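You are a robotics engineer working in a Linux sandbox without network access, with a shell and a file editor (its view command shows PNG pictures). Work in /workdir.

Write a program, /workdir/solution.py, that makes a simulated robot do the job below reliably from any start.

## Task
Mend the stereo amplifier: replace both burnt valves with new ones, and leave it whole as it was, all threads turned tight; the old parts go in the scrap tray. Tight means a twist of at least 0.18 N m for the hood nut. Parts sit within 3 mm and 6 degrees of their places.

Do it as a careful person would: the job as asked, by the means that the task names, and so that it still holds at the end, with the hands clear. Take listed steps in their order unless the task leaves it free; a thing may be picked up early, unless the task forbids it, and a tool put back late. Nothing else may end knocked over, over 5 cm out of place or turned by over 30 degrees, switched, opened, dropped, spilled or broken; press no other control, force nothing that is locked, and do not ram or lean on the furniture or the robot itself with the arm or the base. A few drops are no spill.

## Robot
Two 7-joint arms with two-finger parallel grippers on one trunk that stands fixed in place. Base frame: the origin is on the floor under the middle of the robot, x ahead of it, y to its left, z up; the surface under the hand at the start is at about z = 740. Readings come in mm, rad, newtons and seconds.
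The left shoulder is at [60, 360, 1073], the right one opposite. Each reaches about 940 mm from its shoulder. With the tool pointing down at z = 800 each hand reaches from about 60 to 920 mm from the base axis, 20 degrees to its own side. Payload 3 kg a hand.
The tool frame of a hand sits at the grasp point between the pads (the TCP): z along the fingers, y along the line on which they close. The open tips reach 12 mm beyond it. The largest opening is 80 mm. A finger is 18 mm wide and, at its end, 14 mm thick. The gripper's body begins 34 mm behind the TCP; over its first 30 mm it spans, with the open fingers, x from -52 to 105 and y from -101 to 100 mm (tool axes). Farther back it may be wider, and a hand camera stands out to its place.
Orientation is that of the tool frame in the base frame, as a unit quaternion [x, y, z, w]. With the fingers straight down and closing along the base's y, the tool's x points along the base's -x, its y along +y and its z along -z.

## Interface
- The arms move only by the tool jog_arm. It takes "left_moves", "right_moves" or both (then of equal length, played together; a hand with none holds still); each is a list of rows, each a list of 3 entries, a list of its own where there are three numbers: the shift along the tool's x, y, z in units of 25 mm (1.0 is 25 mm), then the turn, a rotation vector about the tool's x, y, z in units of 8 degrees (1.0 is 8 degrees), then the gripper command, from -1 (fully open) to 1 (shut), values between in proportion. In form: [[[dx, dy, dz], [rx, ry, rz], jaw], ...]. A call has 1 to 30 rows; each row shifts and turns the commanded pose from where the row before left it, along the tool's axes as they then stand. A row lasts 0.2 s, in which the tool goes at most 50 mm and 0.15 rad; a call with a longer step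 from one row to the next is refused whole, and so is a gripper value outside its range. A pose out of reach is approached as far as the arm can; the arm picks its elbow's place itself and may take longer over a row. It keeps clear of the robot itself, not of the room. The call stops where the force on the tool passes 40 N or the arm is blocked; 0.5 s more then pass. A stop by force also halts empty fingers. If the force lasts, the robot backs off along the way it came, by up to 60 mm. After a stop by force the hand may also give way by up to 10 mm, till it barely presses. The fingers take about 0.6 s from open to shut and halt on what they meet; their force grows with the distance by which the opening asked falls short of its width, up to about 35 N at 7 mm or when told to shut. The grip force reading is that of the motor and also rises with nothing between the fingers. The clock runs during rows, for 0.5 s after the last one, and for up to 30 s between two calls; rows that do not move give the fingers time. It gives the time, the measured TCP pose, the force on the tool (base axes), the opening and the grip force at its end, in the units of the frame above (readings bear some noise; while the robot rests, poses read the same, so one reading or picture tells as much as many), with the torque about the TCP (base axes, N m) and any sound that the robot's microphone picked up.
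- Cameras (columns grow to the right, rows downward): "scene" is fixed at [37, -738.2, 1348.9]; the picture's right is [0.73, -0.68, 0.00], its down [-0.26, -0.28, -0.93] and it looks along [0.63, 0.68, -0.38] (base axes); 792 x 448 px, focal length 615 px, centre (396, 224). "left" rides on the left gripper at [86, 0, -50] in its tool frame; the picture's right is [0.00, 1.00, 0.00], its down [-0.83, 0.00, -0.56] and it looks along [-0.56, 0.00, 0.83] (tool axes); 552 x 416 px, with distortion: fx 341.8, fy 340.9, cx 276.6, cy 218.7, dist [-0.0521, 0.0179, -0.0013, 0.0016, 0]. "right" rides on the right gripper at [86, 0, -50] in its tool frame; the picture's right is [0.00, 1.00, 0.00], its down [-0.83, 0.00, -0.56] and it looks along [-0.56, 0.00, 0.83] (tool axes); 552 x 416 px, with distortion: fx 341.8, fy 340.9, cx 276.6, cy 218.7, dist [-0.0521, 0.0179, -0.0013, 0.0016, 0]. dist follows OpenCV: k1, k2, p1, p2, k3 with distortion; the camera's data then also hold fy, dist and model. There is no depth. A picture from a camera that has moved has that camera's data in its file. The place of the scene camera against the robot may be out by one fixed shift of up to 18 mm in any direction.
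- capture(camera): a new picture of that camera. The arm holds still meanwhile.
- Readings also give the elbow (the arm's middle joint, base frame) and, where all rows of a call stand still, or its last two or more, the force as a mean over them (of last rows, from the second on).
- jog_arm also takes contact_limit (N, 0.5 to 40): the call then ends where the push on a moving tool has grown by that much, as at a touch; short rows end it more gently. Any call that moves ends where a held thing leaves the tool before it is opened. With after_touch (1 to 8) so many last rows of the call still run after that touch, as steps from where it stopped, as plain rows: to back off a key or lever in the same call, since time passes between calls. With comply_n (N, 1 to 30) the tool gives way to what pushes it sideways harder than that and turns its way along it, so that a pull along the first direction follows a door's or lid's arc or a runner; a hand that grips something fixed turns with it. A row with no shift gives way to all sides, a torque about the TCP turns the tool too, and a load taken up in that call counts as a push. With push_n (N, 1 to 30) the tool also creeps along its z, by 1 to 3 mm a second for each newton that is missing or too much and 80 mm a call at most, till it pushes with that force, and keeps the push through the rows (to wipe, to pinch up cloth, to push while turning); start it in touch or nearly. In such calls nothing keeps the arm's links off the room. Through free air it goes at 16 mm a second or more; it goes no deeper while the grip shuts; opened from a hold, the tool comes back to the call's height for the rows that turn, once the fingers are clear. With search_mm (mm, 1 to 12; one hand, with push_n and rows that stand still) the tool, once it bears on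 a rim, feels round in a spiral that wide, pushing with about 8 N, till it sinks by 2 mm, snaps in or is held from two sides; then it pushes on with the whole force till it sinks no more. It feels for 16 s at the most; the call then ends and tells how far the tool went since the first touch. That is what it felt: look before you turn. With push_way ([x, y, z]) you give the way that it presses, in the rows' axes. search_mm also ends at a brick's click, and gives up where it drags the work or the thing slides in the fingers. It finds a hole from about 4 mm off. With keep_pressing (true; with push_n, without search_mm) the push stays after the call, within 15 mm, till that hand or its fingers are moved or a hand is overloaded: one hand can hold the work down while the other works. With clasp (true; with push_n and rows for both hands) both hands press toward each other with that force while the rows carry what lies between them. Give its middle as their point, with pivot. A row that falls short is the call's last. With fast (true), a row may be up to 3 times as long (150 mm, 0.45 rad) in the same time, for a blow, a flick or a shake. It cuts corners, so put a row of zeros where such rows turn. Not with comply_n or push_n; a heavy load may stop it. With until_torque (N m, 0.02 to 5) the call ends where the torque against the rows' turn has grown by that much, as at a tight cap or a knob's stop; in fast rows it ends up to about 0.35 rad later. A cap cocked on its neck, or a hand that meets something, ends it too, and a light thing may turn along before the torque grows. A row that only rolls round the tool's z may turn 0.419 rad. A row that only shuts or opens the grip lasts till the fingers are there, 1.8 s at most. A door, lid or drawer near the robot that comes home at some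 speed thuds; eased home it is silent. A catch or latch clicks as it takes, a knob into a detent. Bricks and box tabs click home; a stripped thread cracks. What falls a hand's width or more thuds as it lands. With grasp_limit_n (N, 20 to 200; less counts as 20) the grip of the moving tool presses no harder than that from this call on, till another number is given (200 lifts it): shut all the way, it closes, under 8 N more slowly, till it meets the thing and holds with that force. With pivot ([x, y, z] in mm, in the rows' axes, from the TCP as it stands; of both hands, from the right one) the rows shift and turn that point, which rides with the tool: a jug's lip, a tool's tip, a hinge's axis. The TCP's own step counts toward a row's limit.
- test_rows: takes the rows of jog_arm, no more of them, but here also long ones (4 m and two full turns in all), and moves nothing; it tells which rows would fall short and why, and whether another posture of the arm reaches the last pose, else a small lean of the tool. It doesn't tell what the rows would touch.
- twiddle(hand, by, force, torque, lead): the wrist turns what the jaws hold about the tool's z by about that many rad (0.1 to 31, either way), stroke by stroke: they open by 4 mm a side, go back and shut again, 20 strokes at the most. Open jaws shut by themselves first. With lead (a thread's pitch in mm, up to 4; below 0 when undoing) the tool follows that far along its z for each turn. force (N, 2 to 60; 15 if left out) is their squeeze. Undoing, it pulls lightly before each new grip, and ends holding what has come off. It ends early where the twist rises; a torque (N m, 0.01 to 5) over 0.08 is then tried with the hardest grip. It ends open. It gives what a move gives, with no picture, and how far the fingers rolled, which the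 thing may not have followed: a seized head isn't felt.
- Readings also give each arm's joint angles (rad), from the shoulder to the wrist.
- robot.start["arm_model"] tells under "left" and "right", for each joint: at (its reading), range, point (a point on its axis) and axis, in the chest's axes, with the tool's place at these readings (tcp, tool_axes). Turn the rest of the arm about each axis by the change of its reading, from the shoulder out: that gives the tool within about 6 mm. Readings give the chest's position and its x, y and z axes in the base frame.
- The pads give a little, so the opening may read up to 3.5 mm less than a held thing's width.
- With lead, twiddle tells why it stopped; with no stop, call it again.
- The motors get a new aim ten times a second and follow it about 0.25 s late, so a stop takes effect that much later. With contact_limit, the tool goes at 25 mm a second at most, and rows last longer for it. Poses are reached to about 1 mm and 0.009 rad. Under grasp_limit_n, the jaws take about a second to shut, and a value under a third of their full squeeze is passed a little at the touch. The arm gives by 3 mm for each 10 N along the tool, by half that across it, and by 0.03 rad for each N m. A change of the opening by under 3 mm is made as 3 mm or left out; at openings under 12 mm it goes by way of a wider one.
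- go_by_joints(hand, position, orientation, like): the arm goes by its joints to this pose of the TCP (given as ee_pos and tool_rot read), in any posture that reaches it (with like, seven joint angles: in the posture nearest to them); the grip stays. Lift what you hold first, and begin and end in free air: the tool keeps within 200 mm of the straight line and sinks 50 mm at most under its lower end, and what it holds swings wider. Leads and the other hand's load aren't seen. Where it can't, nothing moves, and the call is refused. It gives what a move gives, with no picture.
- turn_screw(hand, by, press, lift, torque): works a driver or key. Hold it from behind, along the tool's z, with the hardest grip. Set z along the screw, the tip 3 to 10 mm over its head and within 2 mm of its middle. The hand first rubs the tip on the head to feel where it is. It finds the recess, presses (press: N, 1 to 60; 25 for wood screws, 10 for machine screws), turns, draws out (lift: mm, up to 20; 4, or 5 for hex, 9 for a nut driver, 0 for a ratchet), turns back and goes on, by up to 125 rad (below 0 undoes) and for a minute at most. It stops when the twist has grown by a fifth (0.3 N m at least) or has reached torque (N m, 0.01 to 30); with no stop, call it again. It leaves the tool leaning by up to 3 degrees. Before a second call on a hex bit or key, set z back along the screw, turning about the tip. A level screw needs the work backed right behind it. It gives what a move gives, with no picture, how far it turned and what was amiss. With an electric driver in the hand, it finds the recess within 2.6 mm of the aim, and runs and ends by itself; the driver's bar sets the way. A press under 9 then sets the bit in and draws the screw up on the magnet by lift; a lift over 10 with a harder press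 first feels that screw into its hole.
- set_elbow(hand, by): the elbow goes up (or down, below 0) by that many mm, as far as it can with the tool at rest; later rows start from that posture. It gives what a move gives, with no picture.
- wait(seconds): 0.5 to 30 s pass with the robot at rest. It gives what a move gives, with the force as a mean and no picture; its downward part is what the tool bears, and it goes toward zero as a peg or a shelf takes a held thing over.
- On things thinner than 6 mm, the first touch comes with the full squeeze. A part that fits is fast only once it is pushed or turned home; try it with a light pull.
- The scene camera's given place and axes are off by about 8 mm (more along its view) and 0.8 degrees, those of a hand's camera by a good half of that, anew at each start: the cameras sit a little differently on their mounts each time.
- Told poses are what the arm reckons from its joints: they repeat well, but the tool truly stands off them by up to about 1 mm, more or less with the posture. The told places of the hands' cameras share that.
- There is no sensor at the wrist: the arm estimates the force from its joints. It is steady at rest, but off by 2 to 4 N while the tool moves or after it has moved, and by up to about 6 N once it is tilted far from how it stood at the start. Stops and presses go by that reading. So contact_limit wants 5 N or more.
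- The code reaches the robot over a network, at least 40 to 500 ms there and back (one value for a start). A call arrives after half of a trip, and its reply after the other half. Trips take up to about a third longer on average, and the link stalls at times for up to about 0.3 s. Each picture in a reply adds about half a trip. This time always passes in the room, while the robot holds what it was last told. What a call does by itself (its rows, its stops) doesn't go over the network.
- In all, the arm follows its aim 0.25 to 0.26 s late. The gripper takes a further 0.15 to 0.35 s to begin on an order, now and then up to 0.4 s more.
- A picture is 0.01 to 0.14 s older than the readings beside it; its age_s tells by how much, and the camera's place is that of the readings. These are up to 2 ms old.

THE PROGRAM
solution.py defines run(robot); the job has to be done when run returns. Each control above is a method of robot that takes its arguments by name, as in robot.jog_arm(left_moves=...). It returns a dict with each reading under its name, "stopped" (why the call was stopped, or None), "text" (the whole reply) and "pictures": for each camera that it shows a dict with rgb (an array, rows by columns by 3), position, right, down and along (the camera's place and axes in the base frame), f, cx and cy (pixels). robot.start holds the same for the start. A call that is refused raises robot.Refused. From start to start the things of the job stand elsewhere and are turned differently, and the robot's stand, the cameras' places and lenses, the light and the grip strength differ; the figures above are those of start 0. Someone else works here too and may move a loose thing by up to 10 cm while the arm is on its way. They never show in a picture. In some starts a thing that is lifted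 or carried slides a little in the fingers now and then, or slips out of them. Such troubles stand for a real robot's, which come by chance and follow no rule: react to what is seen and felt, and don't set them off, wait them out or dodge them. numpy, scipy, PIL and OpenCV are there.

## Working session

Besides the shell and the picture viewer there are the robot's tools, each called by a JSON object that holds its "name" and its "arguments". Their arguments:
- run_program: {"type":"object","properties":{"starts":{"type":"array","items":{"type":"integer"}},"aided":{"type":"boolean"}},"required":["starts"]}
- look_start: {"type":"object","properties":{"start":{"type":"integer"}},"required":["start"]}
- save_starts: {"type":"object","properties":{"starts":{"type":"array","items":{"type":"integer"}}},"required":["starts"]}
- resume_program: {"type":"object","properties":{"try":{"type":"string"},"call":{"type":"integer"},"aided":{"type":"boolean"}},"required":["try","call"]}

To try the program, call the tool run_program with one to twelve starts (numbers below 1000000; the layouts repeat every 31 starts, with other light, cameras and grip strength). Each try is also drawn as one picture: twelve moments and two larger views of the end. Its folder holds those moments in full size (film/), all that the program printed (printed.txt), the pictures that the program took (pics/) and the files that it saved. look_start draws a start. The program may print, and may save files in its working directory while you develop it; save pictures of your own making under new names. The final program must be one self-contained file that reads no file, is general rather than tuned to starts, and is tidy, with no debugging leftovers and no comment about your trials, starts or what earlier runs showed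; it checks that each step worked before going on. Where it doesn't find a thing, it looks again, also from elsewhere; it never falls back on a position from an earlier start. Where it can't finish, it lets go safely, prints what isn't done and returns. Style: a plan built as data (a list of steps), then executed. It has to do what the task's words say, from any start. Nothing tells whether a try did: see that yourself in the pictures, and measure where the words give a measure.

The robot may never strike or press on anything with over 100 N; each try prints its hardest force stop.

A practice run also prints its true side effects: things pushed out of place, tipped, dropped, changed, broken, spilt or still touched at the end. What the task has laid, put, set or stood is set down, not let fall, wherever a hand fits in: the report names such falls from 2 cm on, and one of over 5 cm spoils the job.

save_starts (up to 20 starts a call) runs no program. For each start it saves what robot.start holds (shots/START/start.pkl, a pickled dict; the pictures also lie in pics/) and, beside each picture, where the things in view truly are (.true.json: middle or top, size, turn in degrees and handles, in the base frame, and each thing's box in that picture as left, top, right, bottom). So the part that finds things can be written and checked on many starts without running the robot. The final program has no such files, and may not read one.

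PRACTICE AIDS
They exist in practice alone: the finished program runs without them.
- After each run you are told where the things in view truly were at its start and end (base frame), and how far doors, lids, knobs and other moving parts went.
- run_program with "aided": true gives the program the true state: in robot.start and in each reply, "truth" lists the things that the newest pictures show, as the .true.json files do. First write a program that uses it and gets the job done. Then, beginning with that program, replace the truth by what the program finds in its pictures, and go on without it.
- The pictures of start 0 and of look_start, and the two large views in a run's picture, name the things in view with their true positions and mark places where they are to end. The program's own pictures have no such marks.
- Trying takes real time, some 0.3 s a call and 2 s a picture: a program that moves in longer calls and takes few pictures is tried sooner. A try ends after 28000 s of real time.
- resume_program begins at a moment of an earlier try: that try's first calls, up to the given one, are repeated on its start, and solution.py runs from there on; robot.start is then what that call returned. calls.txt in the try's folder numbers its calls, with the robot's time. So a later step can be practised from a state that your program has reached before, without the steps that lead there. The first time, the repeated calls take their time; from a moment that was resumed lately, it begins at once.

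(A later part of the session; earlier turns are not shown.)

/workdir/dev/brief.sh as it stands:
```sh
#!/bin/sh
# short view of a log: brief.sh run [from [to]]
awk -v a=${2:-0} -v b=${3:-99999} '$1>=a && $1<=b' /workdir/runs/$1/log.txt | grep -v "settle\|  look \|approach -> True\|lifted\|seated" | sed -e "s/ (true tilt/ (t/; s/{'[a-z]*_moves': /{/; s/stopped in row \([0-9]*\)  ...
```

```bash
cd /workdir; W=200 dev/brief.sh 021_start15 790 | grep -v "sight 0.0"; echo; W=200 dev/brief.sh 021_start9 515 | grep -v "sight 0.0" | head -50
```

```text
 792.0 #323 jog_arm {10, 'contact_limit': 8} [608.2 232.6 772.6] F [ 1.1 1. -0.1] w 49.6 | None | 
 795.2 hover left [781.4 319.4 763.2] cost 3.1
 801.7 seen new valve [781. 321.1 791.6] tilt 98.5 dir -90 ERR [ 1. -0.9 0.6] (t 99 yaw -36.0) moved 1.5 mm 6.3 deg
 802.9 hover -> [ 0. -0.1 2.3] 6.3 deg
 806.6 #333 jog_arm {12, 'contact_limit': 5} [781.2 316.2 770.1] F [0.6 0.8 0.7] w 27.9 | @12 TOUCH
 807.4 release new valve [781.9 320.5 764.8] tilt 92.5 dir -90 ERR [ 0.9 -0.5 0.8] (t 93 yaw -14.0) w 27.9
 811.2 seen new valve [781.4 320.9 764.1] tilt 92.0 dir -90 ERR [ 0.4 -0.1 1.1] (t 92 yaw -10.0) moved 1.0 mm 0.5 deg
 811.2 approach left new valve [781.4 320.9 764.1] tilt 92.0 dir -90 ERR [ 0.4 -0.1 1.1] (t 92 yaw -10.0) lean 45 cost 1.4 [-2.8 0. 24.8]
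 817.5 seen new valve [781.9 319.8 764.7] tilt 92.0 dir -88 ERR [ 0.9 -1.2 1.7] (t 92 yaw -10.0) moved 1.3 mm 1.6 deg
 822.1 #345 jog_arm {10, 'contact_limit': 8} [781.5 296.7 766.6] F [ 1.4 1.1 -1.4] w 49.9 | None | 
 825.1 #347 jog_arm {5} [781.4 296.2 803.4] F [-0.1 1.4 -0.5] w 0.0 | @5 the held thing left the tool | 
 825.1 PRINT While trying to plug a new valve into the left socket: the new valve slipped out of the fingers.
 825.1 recover
 826.5 FIND new valve [781.4 319.8 802.2] tilt 92.1 dir -88 ERR [-12.6 1.8 38.2] (t 92 yaw -1.0)
 837.4 sight 1.02 new valve [794.2 316.7 763.3] tilt 92.0 dir -89 ERR [ 0.2 -1.3 -0.7] (t 92 yaw -1.0)
 837.4 seen new valve [794.2 316.7 763.3] tilt 92.0 dir -89 ERR [ 0.2 -1.3 -0.7] (t 92 yaw -1.0) 
 837.4 approach left new valve [794.2 316.7 763.3] tilt 92.0 dir -89 ERR [ 0.2 -1.3 -0.7] (t 92 yaw -1.0) lean 55 cost 1.8 [-3.3 0. 32.3]
 844.9 seen new valve [794.8 316.2 765.4] tilt 92.0 dir -89 ERR [ 0.8 -1.8 1.4] (t 92 yaw -1.0) moved 2.3 mm 0.0 deg
 849.3 #363 jog_arm {10, 'contact_limit': 8} [794.1 284.6 767.3] F [ 1.5 1.2 -0.1] w 50.0 | None | 
 852.5 FUSE 3
 852.5 hover left [655.1 -7.2 835.3] cost 2.5
 855.5 #368 jog_arm {9} [752.7 198.4 838. ] F [ 1.4 0.8 -1.2] w 39.5 | CHAOS: the held thing left the tool | 
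 855.5 PRINT While trying to plug a new valve into the left socket: the new valve slipped out of the fingers.
 855.5 recover
 855.5 FIND new valve [753.8 225.5 822.1] tilt 65.6 dir -91 ERR [ 5.8 -3.5 58.1] (t 92 yaw -7.0)
 864.1 sight 0.95 new valve [749.3 228.3 763.2] tilt 92.0 dir -91 ERR [ 1.3 -0.7 -0.8] (t 92 yaw -7.0)
 864.1 seen new valve [749.3 228.3 763.2] tilt 92.0 dir -91 ERR [ 1.3 -0.7 -0.8] (t 92 yaw -7.0) 
 864.1 approach left new valve [749.3 228.3 763.2] tilt 92.0 dir -91 ERR [ 1.3 -0.7 -0.8] (t 92 yaw -7.0) lean 55 cost 3.0 [-5.7 0. 18. ]
 872.7 seen new valve [748.6 227.8 765.1] tilt 92.0 dir -93 ERR [ 0.6 -1.2 1.1] (t 92 yaw -7.0) moved 2.1 mm 2.2 deg
 877.0 #383 jog_arm {10, 'contact_limit': 8} [746.7 211.7 770.1] F [-0.4 1.8 -0.7] w 49.7 | None | 
 880.3 hover left [655.1 -7.2 835.3] cost 5.6
 887.1 seen new valve [656.9 -8.5 862.7] tilt 4.9 dir 117 ERR [0.9 0.5 0.7] (t 4 yaw 86.0) moved 2.6 mm 4.8 deg
 887.1 seen amplifier [682.9 -49. 817.3] tilt 0.0 yaw -0.2 ERR [ 0.9 -1. 0.3] (t 0 yaw -90.0) moved 1.1 mm 0.4 deg
 888.3 hover -> [-0.3 0.8 0.5] 4.9 deg
 889.6 #392 jog_arm {4, 'contact_limit': 6} [651.1 -0. 868.6] F [1.2 0.2 0.2] w 27.6 | None | 
 893.7 #393 jog_arm {5, 'push_n': 22, 'search_mm': 4} [650.7 1.3 853.2] F [-0.3 -0.1 1. ] w 27.6 | @5 it sank and bears again, or is held from two sides | snap 
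 893.7 release new valve [654.6 -5.9 834.6] tilt 1.0 dir 125 ERR [0.6 0.1 0.6] (t 0 yaw 86.0) w 27.6
 898.0 seen new valve [654.2 -5.6 835.2] tilt 0.5 dir -39 ERR [0.2 0.4 1.2] (t 0 yaw 86.0) moved 0.8 mm 1.5 deg
 898.0 STEP put the hood back on #397
 898.0 approach right hood [ 829.4 -305.5 758.8] tilt 0.1 yaw -0.2 ERR [ 0.4 -0.5 0.8] (t 0 yaw -90.0) lean 0 cost 0.9 [ 0. 0. -7.]
 911.3 seen hood [ 829.7 -305.6 759. ] tilt 0.2 yaw -0.2 ERR [ 0.7 -0.6 1. ] (t 0 yaw -90.0) moved 0.4 mm 0.1 deg
 915.6 #406 jog_arm {10, 'contact_limit': 8} [ 828.4 -303.9 762.4] F [ 1.7 -1.2 -0.2] w 66.2 | None | 
 918.9 hover right [654.9 -48.9 873.3] cost 2.2
 925.4 seen hood [654.7 -49.8 886.4] tilt 0.3 yaw -0.2 ERR [ 0.7 -0.8 0.4] (t 0 yaw -90.0) moved 0.6 mm 0.3 deg
 925.4 seen amplifier [683. -48.7 817.8] tilt 0.0 yaw 0.1 ERR [ 1. -0.7 0.8] (t 0 yaw -90.0) moved 0.5 mm 0.3 deg
 926.7 hover -> [0.1 0.7 0. ] 0.4 deg
 929.4 #415 jog_arm {9, 'contact_limit': 5} [653.9 -47.8 865.6] F [ 0.7 -0.2 0.6] w 43.9 | @9 TOUCH
 929.4 release hood [654.7 -48.5 863.1] tilt 0.2 yaw 0.4 ERR [ 0.7 -0.5 1.1] (t 0 yaw -90.0) w 43.9
 933.6 seen hood [654.8 -48.7 863.3] tilt 0.1 yaw 0.3 ERR [ 0.8 -0.7 1.3] (t 0 yaw -90.0) moved 0.3 mm 0.1 deg
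 933.6 STEP screw the hood nut on tight #419
 933.6 FIND nut [695.2 -98.5 918.3] tilt 0.1 dir -162 ERR [ -3.8 -7.5 112.3] (t 180 yaw 127.0)
 942.0 sight 0.91 nut [700.6 -96.4 810.1] tilt 15.0 dir 92 ERR [ 1.6 -5.4 4.1] (t 180 yaw 127.0)
 942.0 seen nut [700.6 -96.4 810.1] tilt 15.0 dir 92 ERR [ 1.6 -5.4 4.1] (t 180 yaw 127.0) 
 942.0 PRINT While trying to screw the hood nut on tight: no grip on the nut was found.
 942.0 recover
 942.0 PRINT While trying to screw the hood nut on tight: no grip on the nut was found.
 942.0 recover
 942.0 PRINT While trying to screw the hood nut on tight: no grip on the nut was found.
 942.0 recover
 942.0 PRINT While trying to screw the hood nut on tight: no grip on the nut was found.
 942.0 recover
 942.0 PRINT While trying to screw the hood nut on tight: no grip on the nut was found.
 942.0 STEP let go and take the hands clear #427
 942.0 recover
 948.9 PRINT Not done: screw the hood nut on tight; take the hands clear.

 526.4 seen amplifier [734.3 -0.7 819.3] tilt 0.0 yaw 0.0 ERR [ 2.3 -2.7 2.3] (t 0 yaw -90.0) moved 6.5 mm 0.3 deg
 526.4 seen burnt valve [707.1 41.6 837.2] tilt 0.0 dir 50 ERR [ 3.1 -2.4 3.2] (t 0 yaw -90.0) moved 1.2 mm 0.0 deg
 531.2 #189 jog_arm {10, 'contact_limit': 8} [703.8 44.5 857.5] F [-1. -1.9 2.3] w 32.8 | None | 
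 534.1 #191 jog_arm {5} [703.1 44.5 901.5] F [-1.2 -1. 0.9] w 27.6 | None | pop 
 534.1 FUSE 3
 534.1 hover right [ 765.4 -279.4 787.2] cost 5.6
 537.7 #194 jog_arm {9} [ 704.2 44.3 1025.4] F [-0.9 -1.8 0.7] w 39.6 | CHAOS: the held thing left the tool | thud 
 537.7 PRINT While trying to put the left burnt valve in the scrap tray: the burnt valve slipped out of the fingers.
 537.7 recover
 537.7 review [ 729.4 -281.1 769.4]
 548.3 seen tray [ 729. -280.4 767.3] tilt 0.0 yaw -0.0 ERR [ 0. -2.4 2.3] (t 0 yaw -90.0) moved 0.8 mm 0.0 deg
 548.3 seen nut [ 810.9 -278. 759.1] tilt 0.0 dir -145 ERR [-1.1 -2. 3.1] (t 0 yaw -27.0) moved 0.4 mm 0.0 deg
 548.3 sight 0.43 burnt valve [ 542.9 -307.3 759.8] tilt 42.9 dir 40 ERR [-186.1 -38.3 -8.2] (t 92 yaw 3.0)
 548.3 NOT SEEN burnt valve [ 707.3 41.4 1005.4] tilt 0.4 dir -37 ERR [-35.7 39.4 191.4] (t 92 yaw -140.0) moved 0.0 mm 0.0 deg
 548.3 seen burnt valve [ 728.7 -270.8 770.4] tilt 92.0 dir 90 ERR [-0.3 -1.8 2.4] (t 92 yaw 3.0) moved 0.5 mm 0.2 deg
 548.3 FIND burnt valve [ 707.3 41.4 1005.4] tilt 0.4 dir -37 ERR [-35.7 39.4 191.4] (t 92 yaw -140.0)
 560.6 sight 0.94 burnt valve [743. 0. 816.3] tilt 92.0 dir -47 ERR [-0. -2. 2.3] (t 92 yaw -140.0)
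 560.6 seen burnt valve [743. 0. 816.3] tilt 92.0 dir -47 ERR [-0. -2. 2.3] (t 92 yaw -140.0) 
 560.6 approach right burnt valve [743. 0. 816.3] tilt 92.0 dir -47 ERR [-0. -2. 2.3] (t 92 yaw -140.0) lean 90 cost 7.6 [-10. 0. 14.]
 578.9 seen burnt valve [745.1 -1.1 814.2] tilt 92.0 dir -48 ERR [ 2.1 -3.1 0.2] (t 92 yaw -140.0) moved 3.2 mm 1.9 deg
 578.9 approach -> False
 578.9 approach left burnt valve [745.1 -1.1 814.2] tilt 92.0 dir -48 ERR [ 2.1 -3.1 0.2] (t 92 yaw -140.0) lean 90 cost 12.6 [-16. 0. 14.]
 604.1 seen burnt valve [742.8 0. 813.9] tilt 92.0 dir -48 ERR [-0.2 -2. -0.1] (t 92 yaw -140.0) moved 2.6 mm 0.3 deg
 609.6 #224 jog_arm {10, 'contact_limit': 8} [744.6 -16. 829.5] F [-1.7 0.3 -0.3] w 36.8 | @10 TOUCH
 611.1 #225 jog_arm {1} [745.4 -17.5 835.7] F [-1. 0.9 8.9] w 0.0 | None | 
 615.1 PRINT While trying to put the left burnt valve in the scrap tray: the fingers did not close on the burnt valve.
 615.1 recover
 615.1 review [ 729. -280.4 769.8]
 633.4 seen tray [ 728.8 -279.5 767.6] tilt 0.0 yaw -0.0 ERR [-0.2 -1.5 2.6] (t 0 yaw -90.0) moved 1.0 mm 0.0 deg
 633.4 seen nut [ 810.6 -277.8 759.5] tilt 0.0 dir -145 ERR [-1.4 -1.8 3.5] (t 0 yaw -27.0) moved 0.5 mm 0.0 deg
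 633.4 seen burnt valve [ 728.3 -270.7 770.3] tilt 92.0 dir 90 ERR [-0.7 -1.7 2.3] (t 92 yaw 3.0) moved 0.4 mm 0.3 deg
 633.4 approach right burnt valve [742.8 0. 813.9] tilt 92.0 dir -48 ERR [-4.2 -6. 0.9] (t 92 yaw -151.0) lean 90 cost 8.8 [-13. 0. 14.]
 651.5 seen burnt valve [749.5 2.7 813.8] tilt 92.0 dir -52 ERR [ 2.5 -3.3 0.8] (t 92 yaw -151.0) moved 7.3 mm 3.5 deg
 651.5 approach -> False
 651.5 PRINT While trying to put the left burnt valve in the scrap tray: no grip on the burnt valve was found.
 651.5 recover
 651.5 review [ 728.8 -279.5 770.1]
 664.6 seen tray [ 729.1 -280.8 766.9] tilt 0.0 yaw -0.1 ERR [ 0.1 -2.8 1.9] (t 0 yaw -90.0) moved 1.5 mm 0.1 deg
 664.6 seen nut [ 810.9 -278.1 758.9] tilt 0.0 dir -145 ERR [-1.1 -2.1 2.9] (t 0 yaw -27.0) moved 0.7 mm 0.0 deg
 664.6 seen burnt valve [ 728.6 -270.7 770.2] tilt 92.0 dir 90 ERR [-0.4 -1.7 2.2] (t 92 yaw 3.0) moved 0.4 mm 0.7 deg
 664.6 PRINT While trying to put the left burnt valve in the scrap tray: no grip on the burnt valve was found.
 664.6 recover
 664.6 review [ 729.1 -280.8 769.4]
 675.9 seen tray [ 729.3 -280.6 766.7] tilt 0.0 yaw -0.2 ERR [ 0.3 -2.6 1.7] (t 0 yaw -90.0) moved 0.4 mm 0.0 deg
 675.9 seen nut [ 811.3 -278. 758.6] tilt 0.0 dir -145 ERR [-0.7 -2. 2.6] (t 0 yaw -27.0) moved 0.5 mm 0.0 deg
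 675.9 seen burnt valve [ 729. -270.7 769.8] tilt 92.0 dir 90 ERR [-0. -1.7 1.8] (t 92 yaw 3.0) moved 0.5 mm 0.1 deg
 675.9 PRINT While trying to put the left burnt valve in the scrap tray: no grip on the burnt valve was found.
 675.9 STEP let go and take the hands clear #258
 675.9 recover
 683.4 PRINT Not done: put the left burnt valve in the scrap tray; plug a new valve into the right socket; plug a new valve into the left socket; put the hood back on; screw the hood nut on tight; tak
```

```bash
cd /workdir; W=200 dev/brief.sh 021_start21 440 | grep -v "sight 0.0" | head -48
```

```text
 444.1 seen amplifier [681.3 -48.6 817.2] tilt 0.0 yaw 0.4 ERR [-0.7 -0.6 0.2] (t 0 yaw -90.0) moved 1.7 mm 0.2 deg
 444.1 seen burnt valve [652.5 -6.1 834.4] tilt 0.0 dir -102 ERR [-1.5 -0.1 0.4] (t 0 yaw -90.0) moved 0.9 mm 0.0 deg
 448.9 #137 jog_arm {10, 'contact_limit': 8} [652.7 -4.3 863.1] F [ 1.8 0. -0.9] w 50.0 | None | 
 452.4 #139 jog_arm {5} [653.4 -4.8 906.7] F [ 0.4 0.1 -1.7] w 27.7 | None | pop 
 452.4 FUSE 8
 452.4 hover right [ 714.5 -326.6 785.5] cost 5.1
 457.1 #142 jog_arm {14} [ 686.4 -163.3 1026.8] F [-0.9 1. 0.5] w 39.7 | CHAOS: the held thing left the tool | thud 
 457.1 PRINT While trying to put the left burnt valve in the scrap tray: the burnt valve slipped out of the fingers.
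 457.1 recover
 457.1 review [ 678.5 -328.4 767.7]
 467.3 seen tray [ 678.2 -328.6 764.9] tilt 0.0 yaw 0.1 ERR [-0.8 -0.6 -0.1] (t 0 yaw -90.0) moved 0.4 mm 0.0 deg
 467.3 sight 0.44 burnt valve [ 487. -347. 755.3] tilt 57.4 dir -55 ERR [-168. -29. -12.7] (t 92 yaw -31.0)
 467.3 NOT SEEN burnt valve [ 686.6 -179.7 1002.1] tilt 29.1 dir 93 ERR [ -4.4 -80.7 189.1] (t 92 yaw -34.0) moved 0.0 mm 0.0 deg
 467.3 seen burnt valve [ 654.4 -319.2 767. ] tilt 92.0 dir 107 ERR [-0.6 -1.2 -1. ] (t 92 yaw -31.0) moved 0.5 mm 0.0 deg
 467.3 FIND burnt valve [ 686.6 -179.7 1002.1] tilt 29.1 dir 93 ERR [ -4.4 -80.7 189.1] (t 92 yaw -34.0)
 478.6 sight 1.00 burnt valve [690. -99.6 812.9] tilt 92.0 dir 55 ERR [-1. -0.6 -0.1] (t 92 yaw -34.0)
 478.6 seen burnt valve [690. -99.6 812.9] tilt 92.0 dir 55 ERR [-1. -0.6 -0.1] (t 92 yaw -34.0) 
 478.6 approach left burnt valve [690. -99.6 812.9] tilt 92.0 dir 55 ERR [-1. -0.6 -0.1] (t 92 yaw -34.0) lean -105 cost 4.1 [ 9.7 0. -22.6]
 507.1 seen burnt valve [ 690. -100.6 812.3] tilt 92.0 dir 55 ERR [-1. -1.6 -0.7] (t 92 yaw -34.0) moved 1.2 mm 0.1 deg
 512.3 #167 jog_arm {10, 'contact_limit': 8} [ 675. -117.7 829.1] F [ 0.2 -0.8 0.6] w 41.0 | @10 TOUCH
 514.2 PRINT While trying to put the left burnt valve in the scrap tray: the hand met something on its way to the burnt valve.
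 514.2 recover
 515.7 review [ 678.2 -328.6 767.4]
 533.5 seen tray [ 678.3 -328.4 765.1] tilt 0.0 yaw 0.1 ERR [-0.7 -0.4 0.1] (t 0 yaw -90.0) moved 0.3 mm 0.1 deg
 533.5 seen burnt valve [ 654.4 -319. 767.2] tilt 92.0 dir 107 ERR [-0.6 -1. -0.8] (t 92 yaw -31.0) moved 0.3 mm 0.3 deg
 533.5 approach right burnt valve [ 690. -100.6 812.3] tilt 92.0 dir 55 ERR [-1. -1.6 -1.7] (t 92 yaw -33.0) lean 105 cost 5.1 [-12.6 0. -23.4]
 552.5 seen burnt valve [691.2 -98.9 813.2] tilt 92.0 dir 55 ERR [ 0.2 0.1 -0.8] (t 92 yaw -33.0) moved 2.3 mm 0.2 deg
 557.9 #186 jog_arm {10, 'contact_limit': 8} [ 676.2 -115.3 829.7] F [-0.4 0.4 1.9] w 37.0 | @10 TOUCH
 559.9 PRINT While trying to put the left burnt valve in the scrap tray: the hand met something on its way to the burnt valve.
 559.9 recover
 559.9 review [ 678.3 -328.4 767.6]
 570.3 seen tray [ 678.2 -328.1 765.3] tilt 0.0 yaw 0.1 ERR [-0.8 -0.1 0.3] (t 0 yaw -90.0) moved 0.4 mm 0.0 deg
 570.3 seen burnt valve [ 654.4 -319.1 767.4] tilt 92.0 dir 106 ERR [-0.6 -1.1 -0.6] (t 92 yaw -31.0) moved 0.2 mm 0.5 deg
 570.3 approach left burnt valve [691.2 -98.9 813.2] tilt 92.0 dir 55 ERR [ 0.2 0.1 -0.8] (t 92 yaw -33.0) lean -105 cost 8.7 [ 9.7 0. -22.6]
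 597.0 seen burnt valve [ 689.7 -100.8 812.1] tilt 92.0 dir 55 ERR [-1.3 -1.8 -1.9] (t 92 yaw -33.0) moved 2.7 mm 0.3 deg
 602.4 #204 jog_arm {10, 'contact_limit': 8} [ 675.4 -119.6 828.6] F [ 0.2 -1.2 -0.3] w 40.9 | @10 TOUCH
 604.4 PRINT While trying to put the left burnt valve in the scrap tray: the hand met something on its way to the burnt valve.
 604.4 recover
 604.4 review [ 678.2 -328.1 767.8]
 622.0 seen tray [ 678.4 -328.5 764.9] tilt 0.0 yaw 0.1 ERR [-0.6 -0.5 -0.1] (t 0 yaw -90.0) moved 0.6 mm 0.1 deg
 622.0 seen burnt valve [ 654.5 -319.1 766.9] tilt 92.0 dir 107 ERR [-0.5 -1.1 -1.1] (t 92 yaw -31.0) moved 0.5 mm 0.3 deg
 622.0 approach right burnt valve [ 689.7 -100.8 812.1] tilt 92.0 dir 55 ERR [-1.3 -1.8 -1.9] (t 92 yaw -33.0) lean 120 cost 5.2 [ -8.7 0. -25. ]
 640.9 seen burnt valve [691.2 -98.7 813.6] tilt 92.0 dir 55 ERR [ 0.2 0.3 -0.4] (t 92 yaw -33.0) moved 2.9 mm 0.2 deg
 646.1 #222 jog_arm {10, 'contact_limit': 8} [ 677.1 -122.5 830.5] F [-1.6 0.3 1. ] w 36.9 | @10 TOUCH
 648.0 PRINT While trying to put the left burnt valve in the scrap tray: the hand met something on its way to the burnt valve.
 648.0 STEP let go and take the hands clear #223
 648.0 recover
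 653.2 PRINT Not done: put the left burnt valve in the scrap tray; plug a new valve into the right socket; plug a new valve into the left socket; put the hood back on; screw the hood nut on tight; tak
```

```bash
cd /workdir; ls; ls parts dev runs | head -120; wc -l parts/*.py
```

```text
dev
parts
parts_020
pics
runs
shots
solution.py
start0
v
dev:
base.py
brief.sh
c1.py
c2.py
c3.py
c4.py
c5.py
c6.py
cat.py
chaos.py
collect.py
e1.py
e10.py
e2.py
e3.py
e4.py
e5.py
e6.py
e7.py
e8.py
e9.py
ed.py
fit0.py
h.py
lib.py
mk.sh
mont.py
mot.py
p1.py
p2.py
p3.py
p4.py
p5.py
q1.py
stats.py
t1.py
t10.py
t11.py
t12.py
t2.py
t3.py
t4.py
t5.py
t6.py
t7.py
t8.py
t9.py
tl.py
u1.py
u2.py
u3.py
u4.py
u5.py
w1.py
w2.py
w3.py
w4.py
w5.py
wrap.py

parts:
10_geom.py
20_shapes.py
25_kinds.py
30_vision.py
40_hand.py
45_plan.py
50_job.py
60_steps.py

runs:
003_start3
004_start3
005_start3
006_start3
007_start1
008_start3
009_start3
010_start3
011_start3
012_start3
013_start3
014_start31
014_start32
014_start39
014_start49
015_start39
015_start45
015_start58
015_start60
016_start23
016_start5
017_start23
017_start5
018_start23
018_start5
019_start14
019_start2
020_start0
020_start18
020_start20
020_start26
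020_start4
020_start8
021_start1
021_start11
021_start15
021_start21
021_start24
021_start28
021_start6
021_start9
  142 parts/10_geom.py
  125 parts/20_shapes.py
   76 parts/25_kinds.py
  234 parts/30_vision.py
  127 parts/40_hand.py
  181 parts/45_plan.py
  273 parts/50_job.py
  358 parts/60_steps.py
 1516 total
```

```bash
cd /workdir; cat parts/10_geom.py parts/20_shapes.py parts/25_kinds.py
```

```text
from collections import namedtuple
from functools import cache, cached_property
from itertools import islice, product

import cv2
import numpy as np
from scipy.spatial.transform import Rotation


# ---------------------------------------------------------------- geometry

X, Y, Z = np.eye(3)
DOWN = np.diag([-1.0, 1.0, -1.0])          # fingers down, closing along y


def vec(*values):
    return np.array(values, float)


def unit(v):
    return v / np.linalg.norm(v, axis=-1, keepdims=True)


def turn(axis, degrees):
    return Rotation.from_rotvec(np.radians(degrees) * np.asarray(axis, float)).as_matrix()


def swing(a, b):
    """Rotation vector of the shortest turn from direction a to direction b."""
    axis = np.cross(a, b)
    size = np.linalg.norm(axis)
    return axis / size * np.arctan2(size, np.dot(a, b)) if size > 1e-9 else np.zeros(3)


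class Pose:
    """A place p (mm) and axes R (columns)."""

    def __init__(self, p=(0, 0, 0), R=np.eye(3)):
        self.p, self.R = np.array(p, float), np.array(R, float)

    def __matmul__(self, other):
        return Pose(self.p + self.R @ other.p, self.R @ other.R)

    def __call__(self, points):
        return np.asarray(points, float) @ self.R.T + self.p

    def inverse(self):
        R = np.linalg.inv(self.R)
        return Pose(-R @ self.p, R)

    def shifted(self, by):
        return Pose(self.p + by, self.R)

    def nudged(self, six):
        """Shifted (mm) and turned (degrees) along its own axes."""
        return self @ Pose(six[:3], cv2.Rodrigues(np.radians(six[3:6]))[0])

    @property
    def yaw(self):
        return np.degrees(np.arctan2(self.R[1, 0], self.R[0, 0]))

    @property
    def axis(self):
        return self.R[:, 2]


def apart(a, b):
    """How far two poses differ, in mm and in degrees."""
    return np.linalg.norm(a.p - b.p), np.degrees(Rotation.from_matrix(a.R.T @ b.R).magnitude())


def swung(pose, p, axis):
    """The pose brought to p, with its z swung the shortest way onto the axis."""
    return Pose(p, cv2.Rodrigues(swing(pose.axis, axis))[0] @ pose.R)


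def roll_between(a, b):
    """The roll about the tool's z (rad) that is left when a's z has been swung onto b's."""
    rest = swung(a, a.p, b.axis).R.T @ b.R
    return np.arctan2(rest[1, 0], rest[0, 0])


def sweep(a, b, step, roll=None, turn_step=0.14):
    """Poses on the straight way from a to b, b included; roll picks the way round."""
    tip = swing(a.axis, b.axis)
    roll = roll_between(a, b) if roll is None else roll
    count = max(1, int(np.ceil(max(np.linalg.norm(b.p - a.p) / step,
                                   np.hypot(np.linalg.norm(tip), roll) / turn_step))))
    return [Pose(a.p + t * (b.p - a.p), cv2.Rodrigues(t * tip)[0] @ a.R @ cv2.Rodrigues(t * roll * Z)[0])
            for t in np.arange(1, count + 1) / count]


class Chain:
    """Kinematics of one arm, for many poses at a time."""

    REST = vec(0, 0.2, 0, 1.9, 0, 1.1, 0)

    def __init__(self, model, chest):
        self.at, self.limits = np.array(model["at"]), np.array(model["range"])
        self.points, self.axes = chest(model["point"]), unit(np.array(model["axis"]) @ chest.R.T)
        self.tool = chest @ Pose(model["tcp"], Rotation.from_matrix(np.array(model["tool_axes"]).T).as_matrix())
        self.shoulder = self.points[0]
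        self.neutral, self.play = self.limits[6].mean(), np.ptp(self.limits[6]) / 2       # of the last joint
        self.sense = np.sign(self.axes[6] @ self.tool.axis)      # of the last joint, per roll of the tool
        self.inward = -np.sign(self.axes[5, 1] * self.shoulder[1])       # the forearm bulges on that side of the wrist
        self.cross = [np.cross(np.eye(3), a) for a in self.axes]

    def forward(self, q):
        R, t = np.tile(np.eye(3), (len(q), 1, 1)), np.zeros((len(q), 3))
        points, axes = [], []
        for point, axis, K, a in zip(self.points, self.axes, self.cross, (q - self.at).T):
            points.append(R @ point + t)
            axes.append(R @ axis)
            R = R @ (np.eye(3) + np.sin(a)[:, None, None] * K + (1 - np.cos(a))[:, None, None] * (K @ K))
            t = points[-1] - R @ point
        return R @ self.tool.p + t, R @ self.tool.R, np.stack(points, 1), np.stack(axes, 1)

    def solve(self, poses):
        """For each pose: joint angles, reachability with room to spare, and points in the middle of the links."""
        p, R = np.array([a.p for a in poses]), np.array([a.R for a in poses])
        rest = np.tile(self.REST, (len(p), 1))
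        way = p - 200 * R[:, :, 2] - self.shoulder
        rest[:, 0] = 0.6 * np.arctan2(way[:, 1], way[:, 0]) * self.axes[0, 2]
        q = rest.copy()
        for i in range(30):
            here, axes_here, points, axes = self.forward(q)
            roll = np.arctan2(np.sum(axes_here[:, :, 1] * R[:, :, 0], 1), np.sum(axes_here[:, :, 0] * R[:, :, 0], 1))
            error = np.hstack([(p - here) / 400, np.cross(axes_here[:, :, 2], R[:, :, 2])])
            J = np.concatenate([np.cross(axes, here[:, None] - points) / 400, axes], 2)[:, :6]
            J[:, :, 3:] -= np.sum(J[:, :, 3:] * axes_here[:, None, :, 2], 2, keepdims=True) * axes_here[:, None, :, 2]
            pull = (rest - q)[:, :6] * vec(0.3, 0, 0.3, 0, 0.1, 0) * (i < 24)
            error_left = error - np.einsum("nij,ni->nj", J, pull)
            push = np.linalg.solve(J.transpose(0, 2, 1) @ J + 2e-3 * np.eye(6), error_left[..., None])
            q[:, :6] = np.clip(q[:, :6] + np.clip((J @ push)[..., 0] + pull, -0.35, 0.35),
                               self.limits[:6, 0] + 0.08, self.limits[:6, 1] - 0.08)
            q[:, 3] = np.maximum(q[:, 3], 0.68)
            q[:, 6] += self.sense * roll
        q[:, 6] = (q[:, 6] - self.neutral + np.pi) % (2 * np.pi) - np.pi + self.neutral
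        wrist, forearm, aside = points[:, 5], points[:, 3] - points[:, 5], self.inward * axes[:, 5]
        links = [points[:, 6] - 107 * R[:, :, 2], wrist + 75 * aside, wrist + 0.25 * forearm + 45 * aside]
        links += [wrist + t * forearm for t in (0, 0.25, 0.5, 1)]
        return q, np.linalg.norm(error, axis=1) < 0.004, np.stack(links, 1)


# ---------------------------------------------------------------- shapes
# A kind of thing has solids (for clearance and for what hides what), edges and colour patches.

def block(x0, x1, y0, y1, z0, z1, corner=0):
    return [(x0 + x1) / 2, (y0 + y1) / 2, (z0 + z1) / 2, abs(x1 - x0) / 2, abs(y1 - y0) / 2, abs(z1 - z0) / 2, corner]


def rod(r, z0, z1, x=0, y=0):
    return block(x - r, x + r, y - r, y + r, z0, z1, r)


def skin(solid, spacing):
    """Points on the surface of a solid."""
    middle, half, corner = solid[:3], solid[3:6], solid[6]
    ticks = [np.linspace(-h, h, int(np.ceil(2 * h / spacing)) + 1) for h in half]
    points = np.stack(np.meshgrid(*ticks), -1).reshape(-1, 3)
    points = points[(abs(points) > half - 1e-6).any(1)]
    out = np.sign(points[:, :2]) * np.maximum(abs(points[:, :2]) - half[:2] + corner, 0)
    size = np.linalg.norm(out, axis=1, keepdims=True) + 1e-9
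    points[:, :2] -= out * np.maximum(1 - corner / size, 0)
    return points + middle


def marks(points, tangents, face, other, radius=0):
    """Edge marks: place, direction, the normals of the two faces that meet there, and a flank's radius."""
    return np.hstack([np.broadcast_to(a, points.shape) for a in (points, tangents, face, other)]
                     + [np.full((len(points), 1), radius)])


def line(a, b, spacing):
    a, b = vec(*a), vec(*b)
    count = max(1, round(np.linalg.norm(b - a) / spacing))
    return a + (np.arange(count)[:, None] + 0.5) / count * (b - a)


def circle(r, z, count, x=0, y=0, arc=360):
    angles = np.radians(((np.arange(count) + 0.5) / count - 0.5) * arc)
    return np.c_[x + r * np.cos(angles), y + r * np.sin(angles), np.full(count, z)]


def area(x0, x1, y0, y1, z, spacing):
    return np.vstack([line(p, (p[0], y1, z), spacing) for p in line((x0, y0, z), (x1, y0, z), spacing)])


def ridge(a, b, face, other=None, spacing=5):
    return marks(line(a, b, spacing), unit(vec(*b) - a), face, face if other is None else other)


def frame(x0, x1, y0, y1, z, spacing, inset=2, face=Z):
    """The four sides of a level rectangle."""
    return ([ridge((x, y0 + inset, z), (x, y1 - inset, z), face, side, spacing) for x, side in ((x0, -X), (x1, X))]
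            + [ridge((x0 + inset, y, z), (x1 - inset, y, z), face, side, spacing) for y, side in ((y0, -Y), (y1, Y))])


def ring(r, z, face=Z, x=0, y=0, hole=False, count=20):
    out = circle(1, 0, count)
    return marks(circle(r, z, count, x, y), np.cross(Z, out), face, face if hole else out)


def flanks(r, z0, z1, spacing=3):
    """The outline of a turned thing, whose x is taken toward the camera."""
    return [marks(line((0, s * r, z0), (0, s * r, z1), spacing), Z, X, X, r) for s in (1, -1)]


class Kind:
    def __init__(self, name, solids, edges=(), patches=(), turned=False):
        self.name, self.solids, self.turned = name, np.array(solids, float), turned
        self.edges, self.patches = np.vstack(edges) if edges else None, patches
        self.anchor = patches[0][2].mean(0) * (Z if turned else 1) if patches else np.zeros(3)
        self.low = (self.solids[:, :3] - self.solids[:, 3:6]).min(0)
        self.high = (self.solids[:, :3] + self.solids[:, 3:6]).max(0)

    @cached_property
    def skin(self):
        return np.vstack([skin(s, 4.7 if s[3:6].max() < 13 else 11) for s in self.solids])

    def distance(self, points):
        corner = self.solids[:, 6]
        q = abs(points[:, None] - self.solids[:, :3]) - self.solids[:, 3:6]
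        x, y, z = q[..., 0] + corner, q[..., 1] + corner, q[..., 2]
        flat = np.hypot(np.maximum(x, 0), np.maximum(y, 0)) + np.minimum(np.maximum(x, y), 0) - corner
        return (np.hypot(np.maximum(flat, 0), np.maximum(z, 0)) + np.minimum(np.maximum(flat, z), 0)).min(1)

    def pierced(self, starts, ends):
        """Which of the straight lines pass through one of the solids."""
        way = ends - starts + 1e-9
        sides = [(self.solids[:, :3] + s * (self.solids[:, 3:6] - 0.3) - starts[:, None]) / way[:, None] for s in (-1, 1)]
        enter, leave = np.maximum(np.minimum(*sides).max(2), 0), np.minimum(np.maximum(*sides).min(2), 1)
        ray, box = np.nonzero(enter < leave)
        shares = np.linspace(enter[ray, box], leave[ray, box], 7)[1:-1, :, None]
        inside = self.distance((starts[ray] + shares * way[ray]).reshape(-1, 3)) < -0.3
        return np.isin(np.arange(len(starts)), ray[inside.reshape(5, -1).any(0)])


class Thing:
    def __init__(self, kind, pose=None):
        self.kind, self.pose, self.known = kind, pose, pose is not None

    def off(self, goal):
        """How far it is from the goal, in mm and in degrees."""
        return apart(self.pose, swung(self.pose, goal.p, goal.axis) if self.kind.turned else goal)


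def gap(points, things, most=30.0):
    """Distance of each point from the nearest of the things, up to the most that matters."""
    gaps = np.full(points.shape[:-1], most)
    for thing in things:
        local = (points - thing.pose.p) @ thing.pose.R
        near = ((local > thing.kind.low - most) & (local < thing.kind.high + most)).all(-1)
        gaps[near] = np.minimum(gaps[near], thing.kind.distance(local[near]))
    return gaps


def placed(points, poses):
    """The points as each of the poses carries them."""
    return np.array([a.p for a in poses])[:, None] + points @ np.array([a.R.T for a in poses])


def tops(points, things):
    """The free level surfaces of upright things, over and under the points."""
    heights = {t.pose.p[2] + solid[2] + solid[5] for t in things for solid in t.kind.solids}
    spots = np.vstack([points * (1, 1, 0) + height * Z for height in heights])
    return spots[(gap(spots - Z, things, 1.0) < 0) & (gap(spots + 2 * Z, things, 1.0) > 0)]


@cache
def gripper(opening):
    half = opening / 2
    fingers = [block(-x, x, s * (half + y0), s * (half + y1), z0, z1) for s in (1, -1)
               for x, y0, y1, z0, z1 in ((6.5, 0, 14, 9, 12), (9, 0, 14, -8, 9), (9, 5, 20, -15, -8), (9, 9, 26, -34, -15))]
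    body = [block(-21, 21, -101, 101, -48, -34, 8), block(-30, 30, -101, 101, -108, -48, 20),
            block(-52, -28, -16, 16, -80, -47), block(73, 108, -14, 14, -86, -50), block(30, 73, -6, 6, -99, -72),
            rod(46, -165, -108), block(-30, 30, 0, 88, -145, -108, 25)]
    edges = [ridge((xa, s * (half + ya), za), (xb, s * (half + yb), zb), X, spacing=1.2) for s in (1, -1)
             for (xa, ya, za), (xb, yb, zb) in (((9, 9.3, -5), (9, 9.3, 8)), ((9, 14.2, -4), (9, 14.2, 8)),
                                                ((6.1, 3, 11.8), (6.1, 12, 11.8)), ((7, 7.9, -6.1), (-6, 7.9, -6.1)),
                                                ((-9, 1, -5.4), (-9, 7, -5.4)))]
    return Kind("gripper", fingers + body, edges)


def valve(name, *patches):
    out = circle(1, 0, 3, arc=100) @ turn(Y, 90).T
    tip = marks(3.7 * out - 40.3 * Z, np.cross(X, out), X, X)
    edges = (flanks(16, -29, -11) + flanks(3.85, -40, -31) + flanks(14.3, -7, 29, 6)
             + [ring(15.9, -30, -Z), ring(15.6, -10, Z), tip])
    return Kind(name, [rod(4, -44, -30), rod(16, -30, -10), rod(14, -10, 38), rod(9, 38, 44)], edges,
                [*patches, ("dark", 0.25, line((2, 0, -43), (2, 0, -35), 3), None)], turned=True)


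def front(r, *heights):
    """Points on the side of a turned thing that faces the camera."""
    return np.vstack([circle(r, z, 4, arc=130) for z in heights])


def beside(r, z0, z1):
    return np.vstack([line((0, s * r, z0), (0, s * r, z1), 6) for s in (1, -1)])


NEW = valve("new valve", ("cream", 1, front(16, -26, -20, -14), X),
            ("cream", -0.6, np.vstack([beside(21, -28, -12), front(14, 0)]), None))
BURNT = valve("burnt valve", ("soot", 1, front(14, -4, 6, 16, 26), X), ("soot", -0.6, beside(20, -6, 30), None),
              ("brown", 0.6, front(16, -25, -15), X), ("pale", 0.4, circle(6, 41, 5), None))
NUT = Kind("nut", [rod(13.3, -3, 8), rod(9, -8, -3)],
           flanks(13, -2, 7) + flanks(9, -7.5, -3.5, 2)
           + [ring(13.1, 8), ring(13.1, -3, -Z), ring(9, -8, -Z), ring(3, 8, hole=True), ring(2.9, -8, -Z, hole=True)],
           [("brass", 1, np.vstack([circle(8, 8, 8), circle(6, -8, 8), circle(13, 2, 4, arc=120)]), None),
            ("brass", -0.7, circle(21, 0, 2), None)], turned=True)
HOOD = Kind("hood", [block(-22, 22, -66, 66, -3, 0), block(-22, -19, -66, 66, -21, 0), block(19, 22, -66, 66, -21, 0)],
            frame(-22, 22, -66, 66, 0, 4) + [ring(r, 0, y=y, hole=True) for r, y in ((14.15, -42), (3.5, 0), (14.15, 42))]
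            + [ridge((s * 22, -64, -21), (s * 22, 64, -21), s * X, -Z, 6) for s in (1, -1)],
            [("steel", 1, np.vstack([area(-20, 20, y, y + 8, 0, 8) for y in (-65, -25, 17, 57)]), None)])
AMP = Kind("amplifier",
           [block(-50, 120, -130, 130, 0, 48), block(-64, -50, -90, 2, 12, 36), rod(5.5, 48, 122), rod(3, 122, 138),
            rod(18, 48, 56, y=-42), rod(18, 48, 56, y=42), rod(15, 48, 101, 87, -4),
            block(72, 98, 38, 112, 48, 111), block(57, 113, 45, 105, 48, 104),
            block(72, 98, -105, -46, 48, 99), block(59, 111, -98, -52, 48, 92)],
           frame(-50.2, 119.5, -129.3, 129.3, 47.7, 8, 8) + frame(72, 98, 38.5, 112, 111.3, 8)
           + frame(72, 98, -104.7, -46, 98.7, 8)
           + [ring(r, 56, y=y, hole=r < 5) for r in (18, 4.35) for y in (-42, 42)]
           + [ring(13, 100.3, x=87, y=-4), ring(5.5, 122, count=10)],
           [("green", 1, np.vstack([area(-48, -25, -125, 125, 48, 22)] + [area(-25, 55, s * 75, s * 125, 48, 22) for s in (1, -1)]
                                   + [area(25, 55, -75, 75, 48, 22)]), Z),
            ("green", -1, np.vstack(frame(-70, 140, -150, 150, 35, 30))[:, :3], None),
            ("green", -0.5, np.vstack([area(66, 104, 45, 105, 100, 15), area(66, 104, -100, -50, 90, 15)]), None),
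            ("green", -0.3, area(-20, 20, -64, 64, 125, 15), None)])
TRAY = Kind("tray", [block(-60, 60, -75, 75, 0, 4)] + [block(s * 57, s * 60, -75, 75, 0, 35) for s in (1, -1)]
            + [block(-60, 60, s * 72, s * 75, 0, 35) for s in (1, -1)], frame(-57, 57, -72, 72, 35.2, 6, 10),
            [("red", 1, area(-60, 60, -75, 75, 25, 20), Z), ("red", -1, np.vstack(frame(-72, 72, -87, 87, 20, 20))[:, :3], None)])
HOLDER = Kind("holder", [block(-24, 24, -50, 50, 0, 20)],
              frame(-24, 24, -50, 50, 20, 5) + [ring(4.3, 20, y=y, hole=True, count=10) for y in (-28, 28)],
              [("wood", 1, area(-24, 24, -50, 50, 20, 14), Z),
               ("wood", -1, np.vstack(frame(-34, 34, -60, 60, 12, 15))[:, :3], None)])
BENCH = Kind("bench", [block(-150, 150, -400, 400, -8, 0), block(-207, 595, -480, 530, -60, -8)],
             frame(-150, 150, -400, 400, 0, 15),
             [("grey", 1, np.vstack(frame(-135, 135, -385, 385, 0, 40))[:, :3], Z),
              ("wood", 1, np.vstack(frame(-168, 168, -418, 418, -8, 40))[:, :3], Z)])
SIDE_WALL = Kind("wall", [block(-65, 650, 526, 600, -8, 1200)])             # these two in the bench's frame
BACK = Kind("back of the bench", [block(370, 650, -480, 530, -8, 330)])
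IDLE_ARM = Kind("idle arm", [block(-120, 120, -120, 120, -420, 20, 60)])
```

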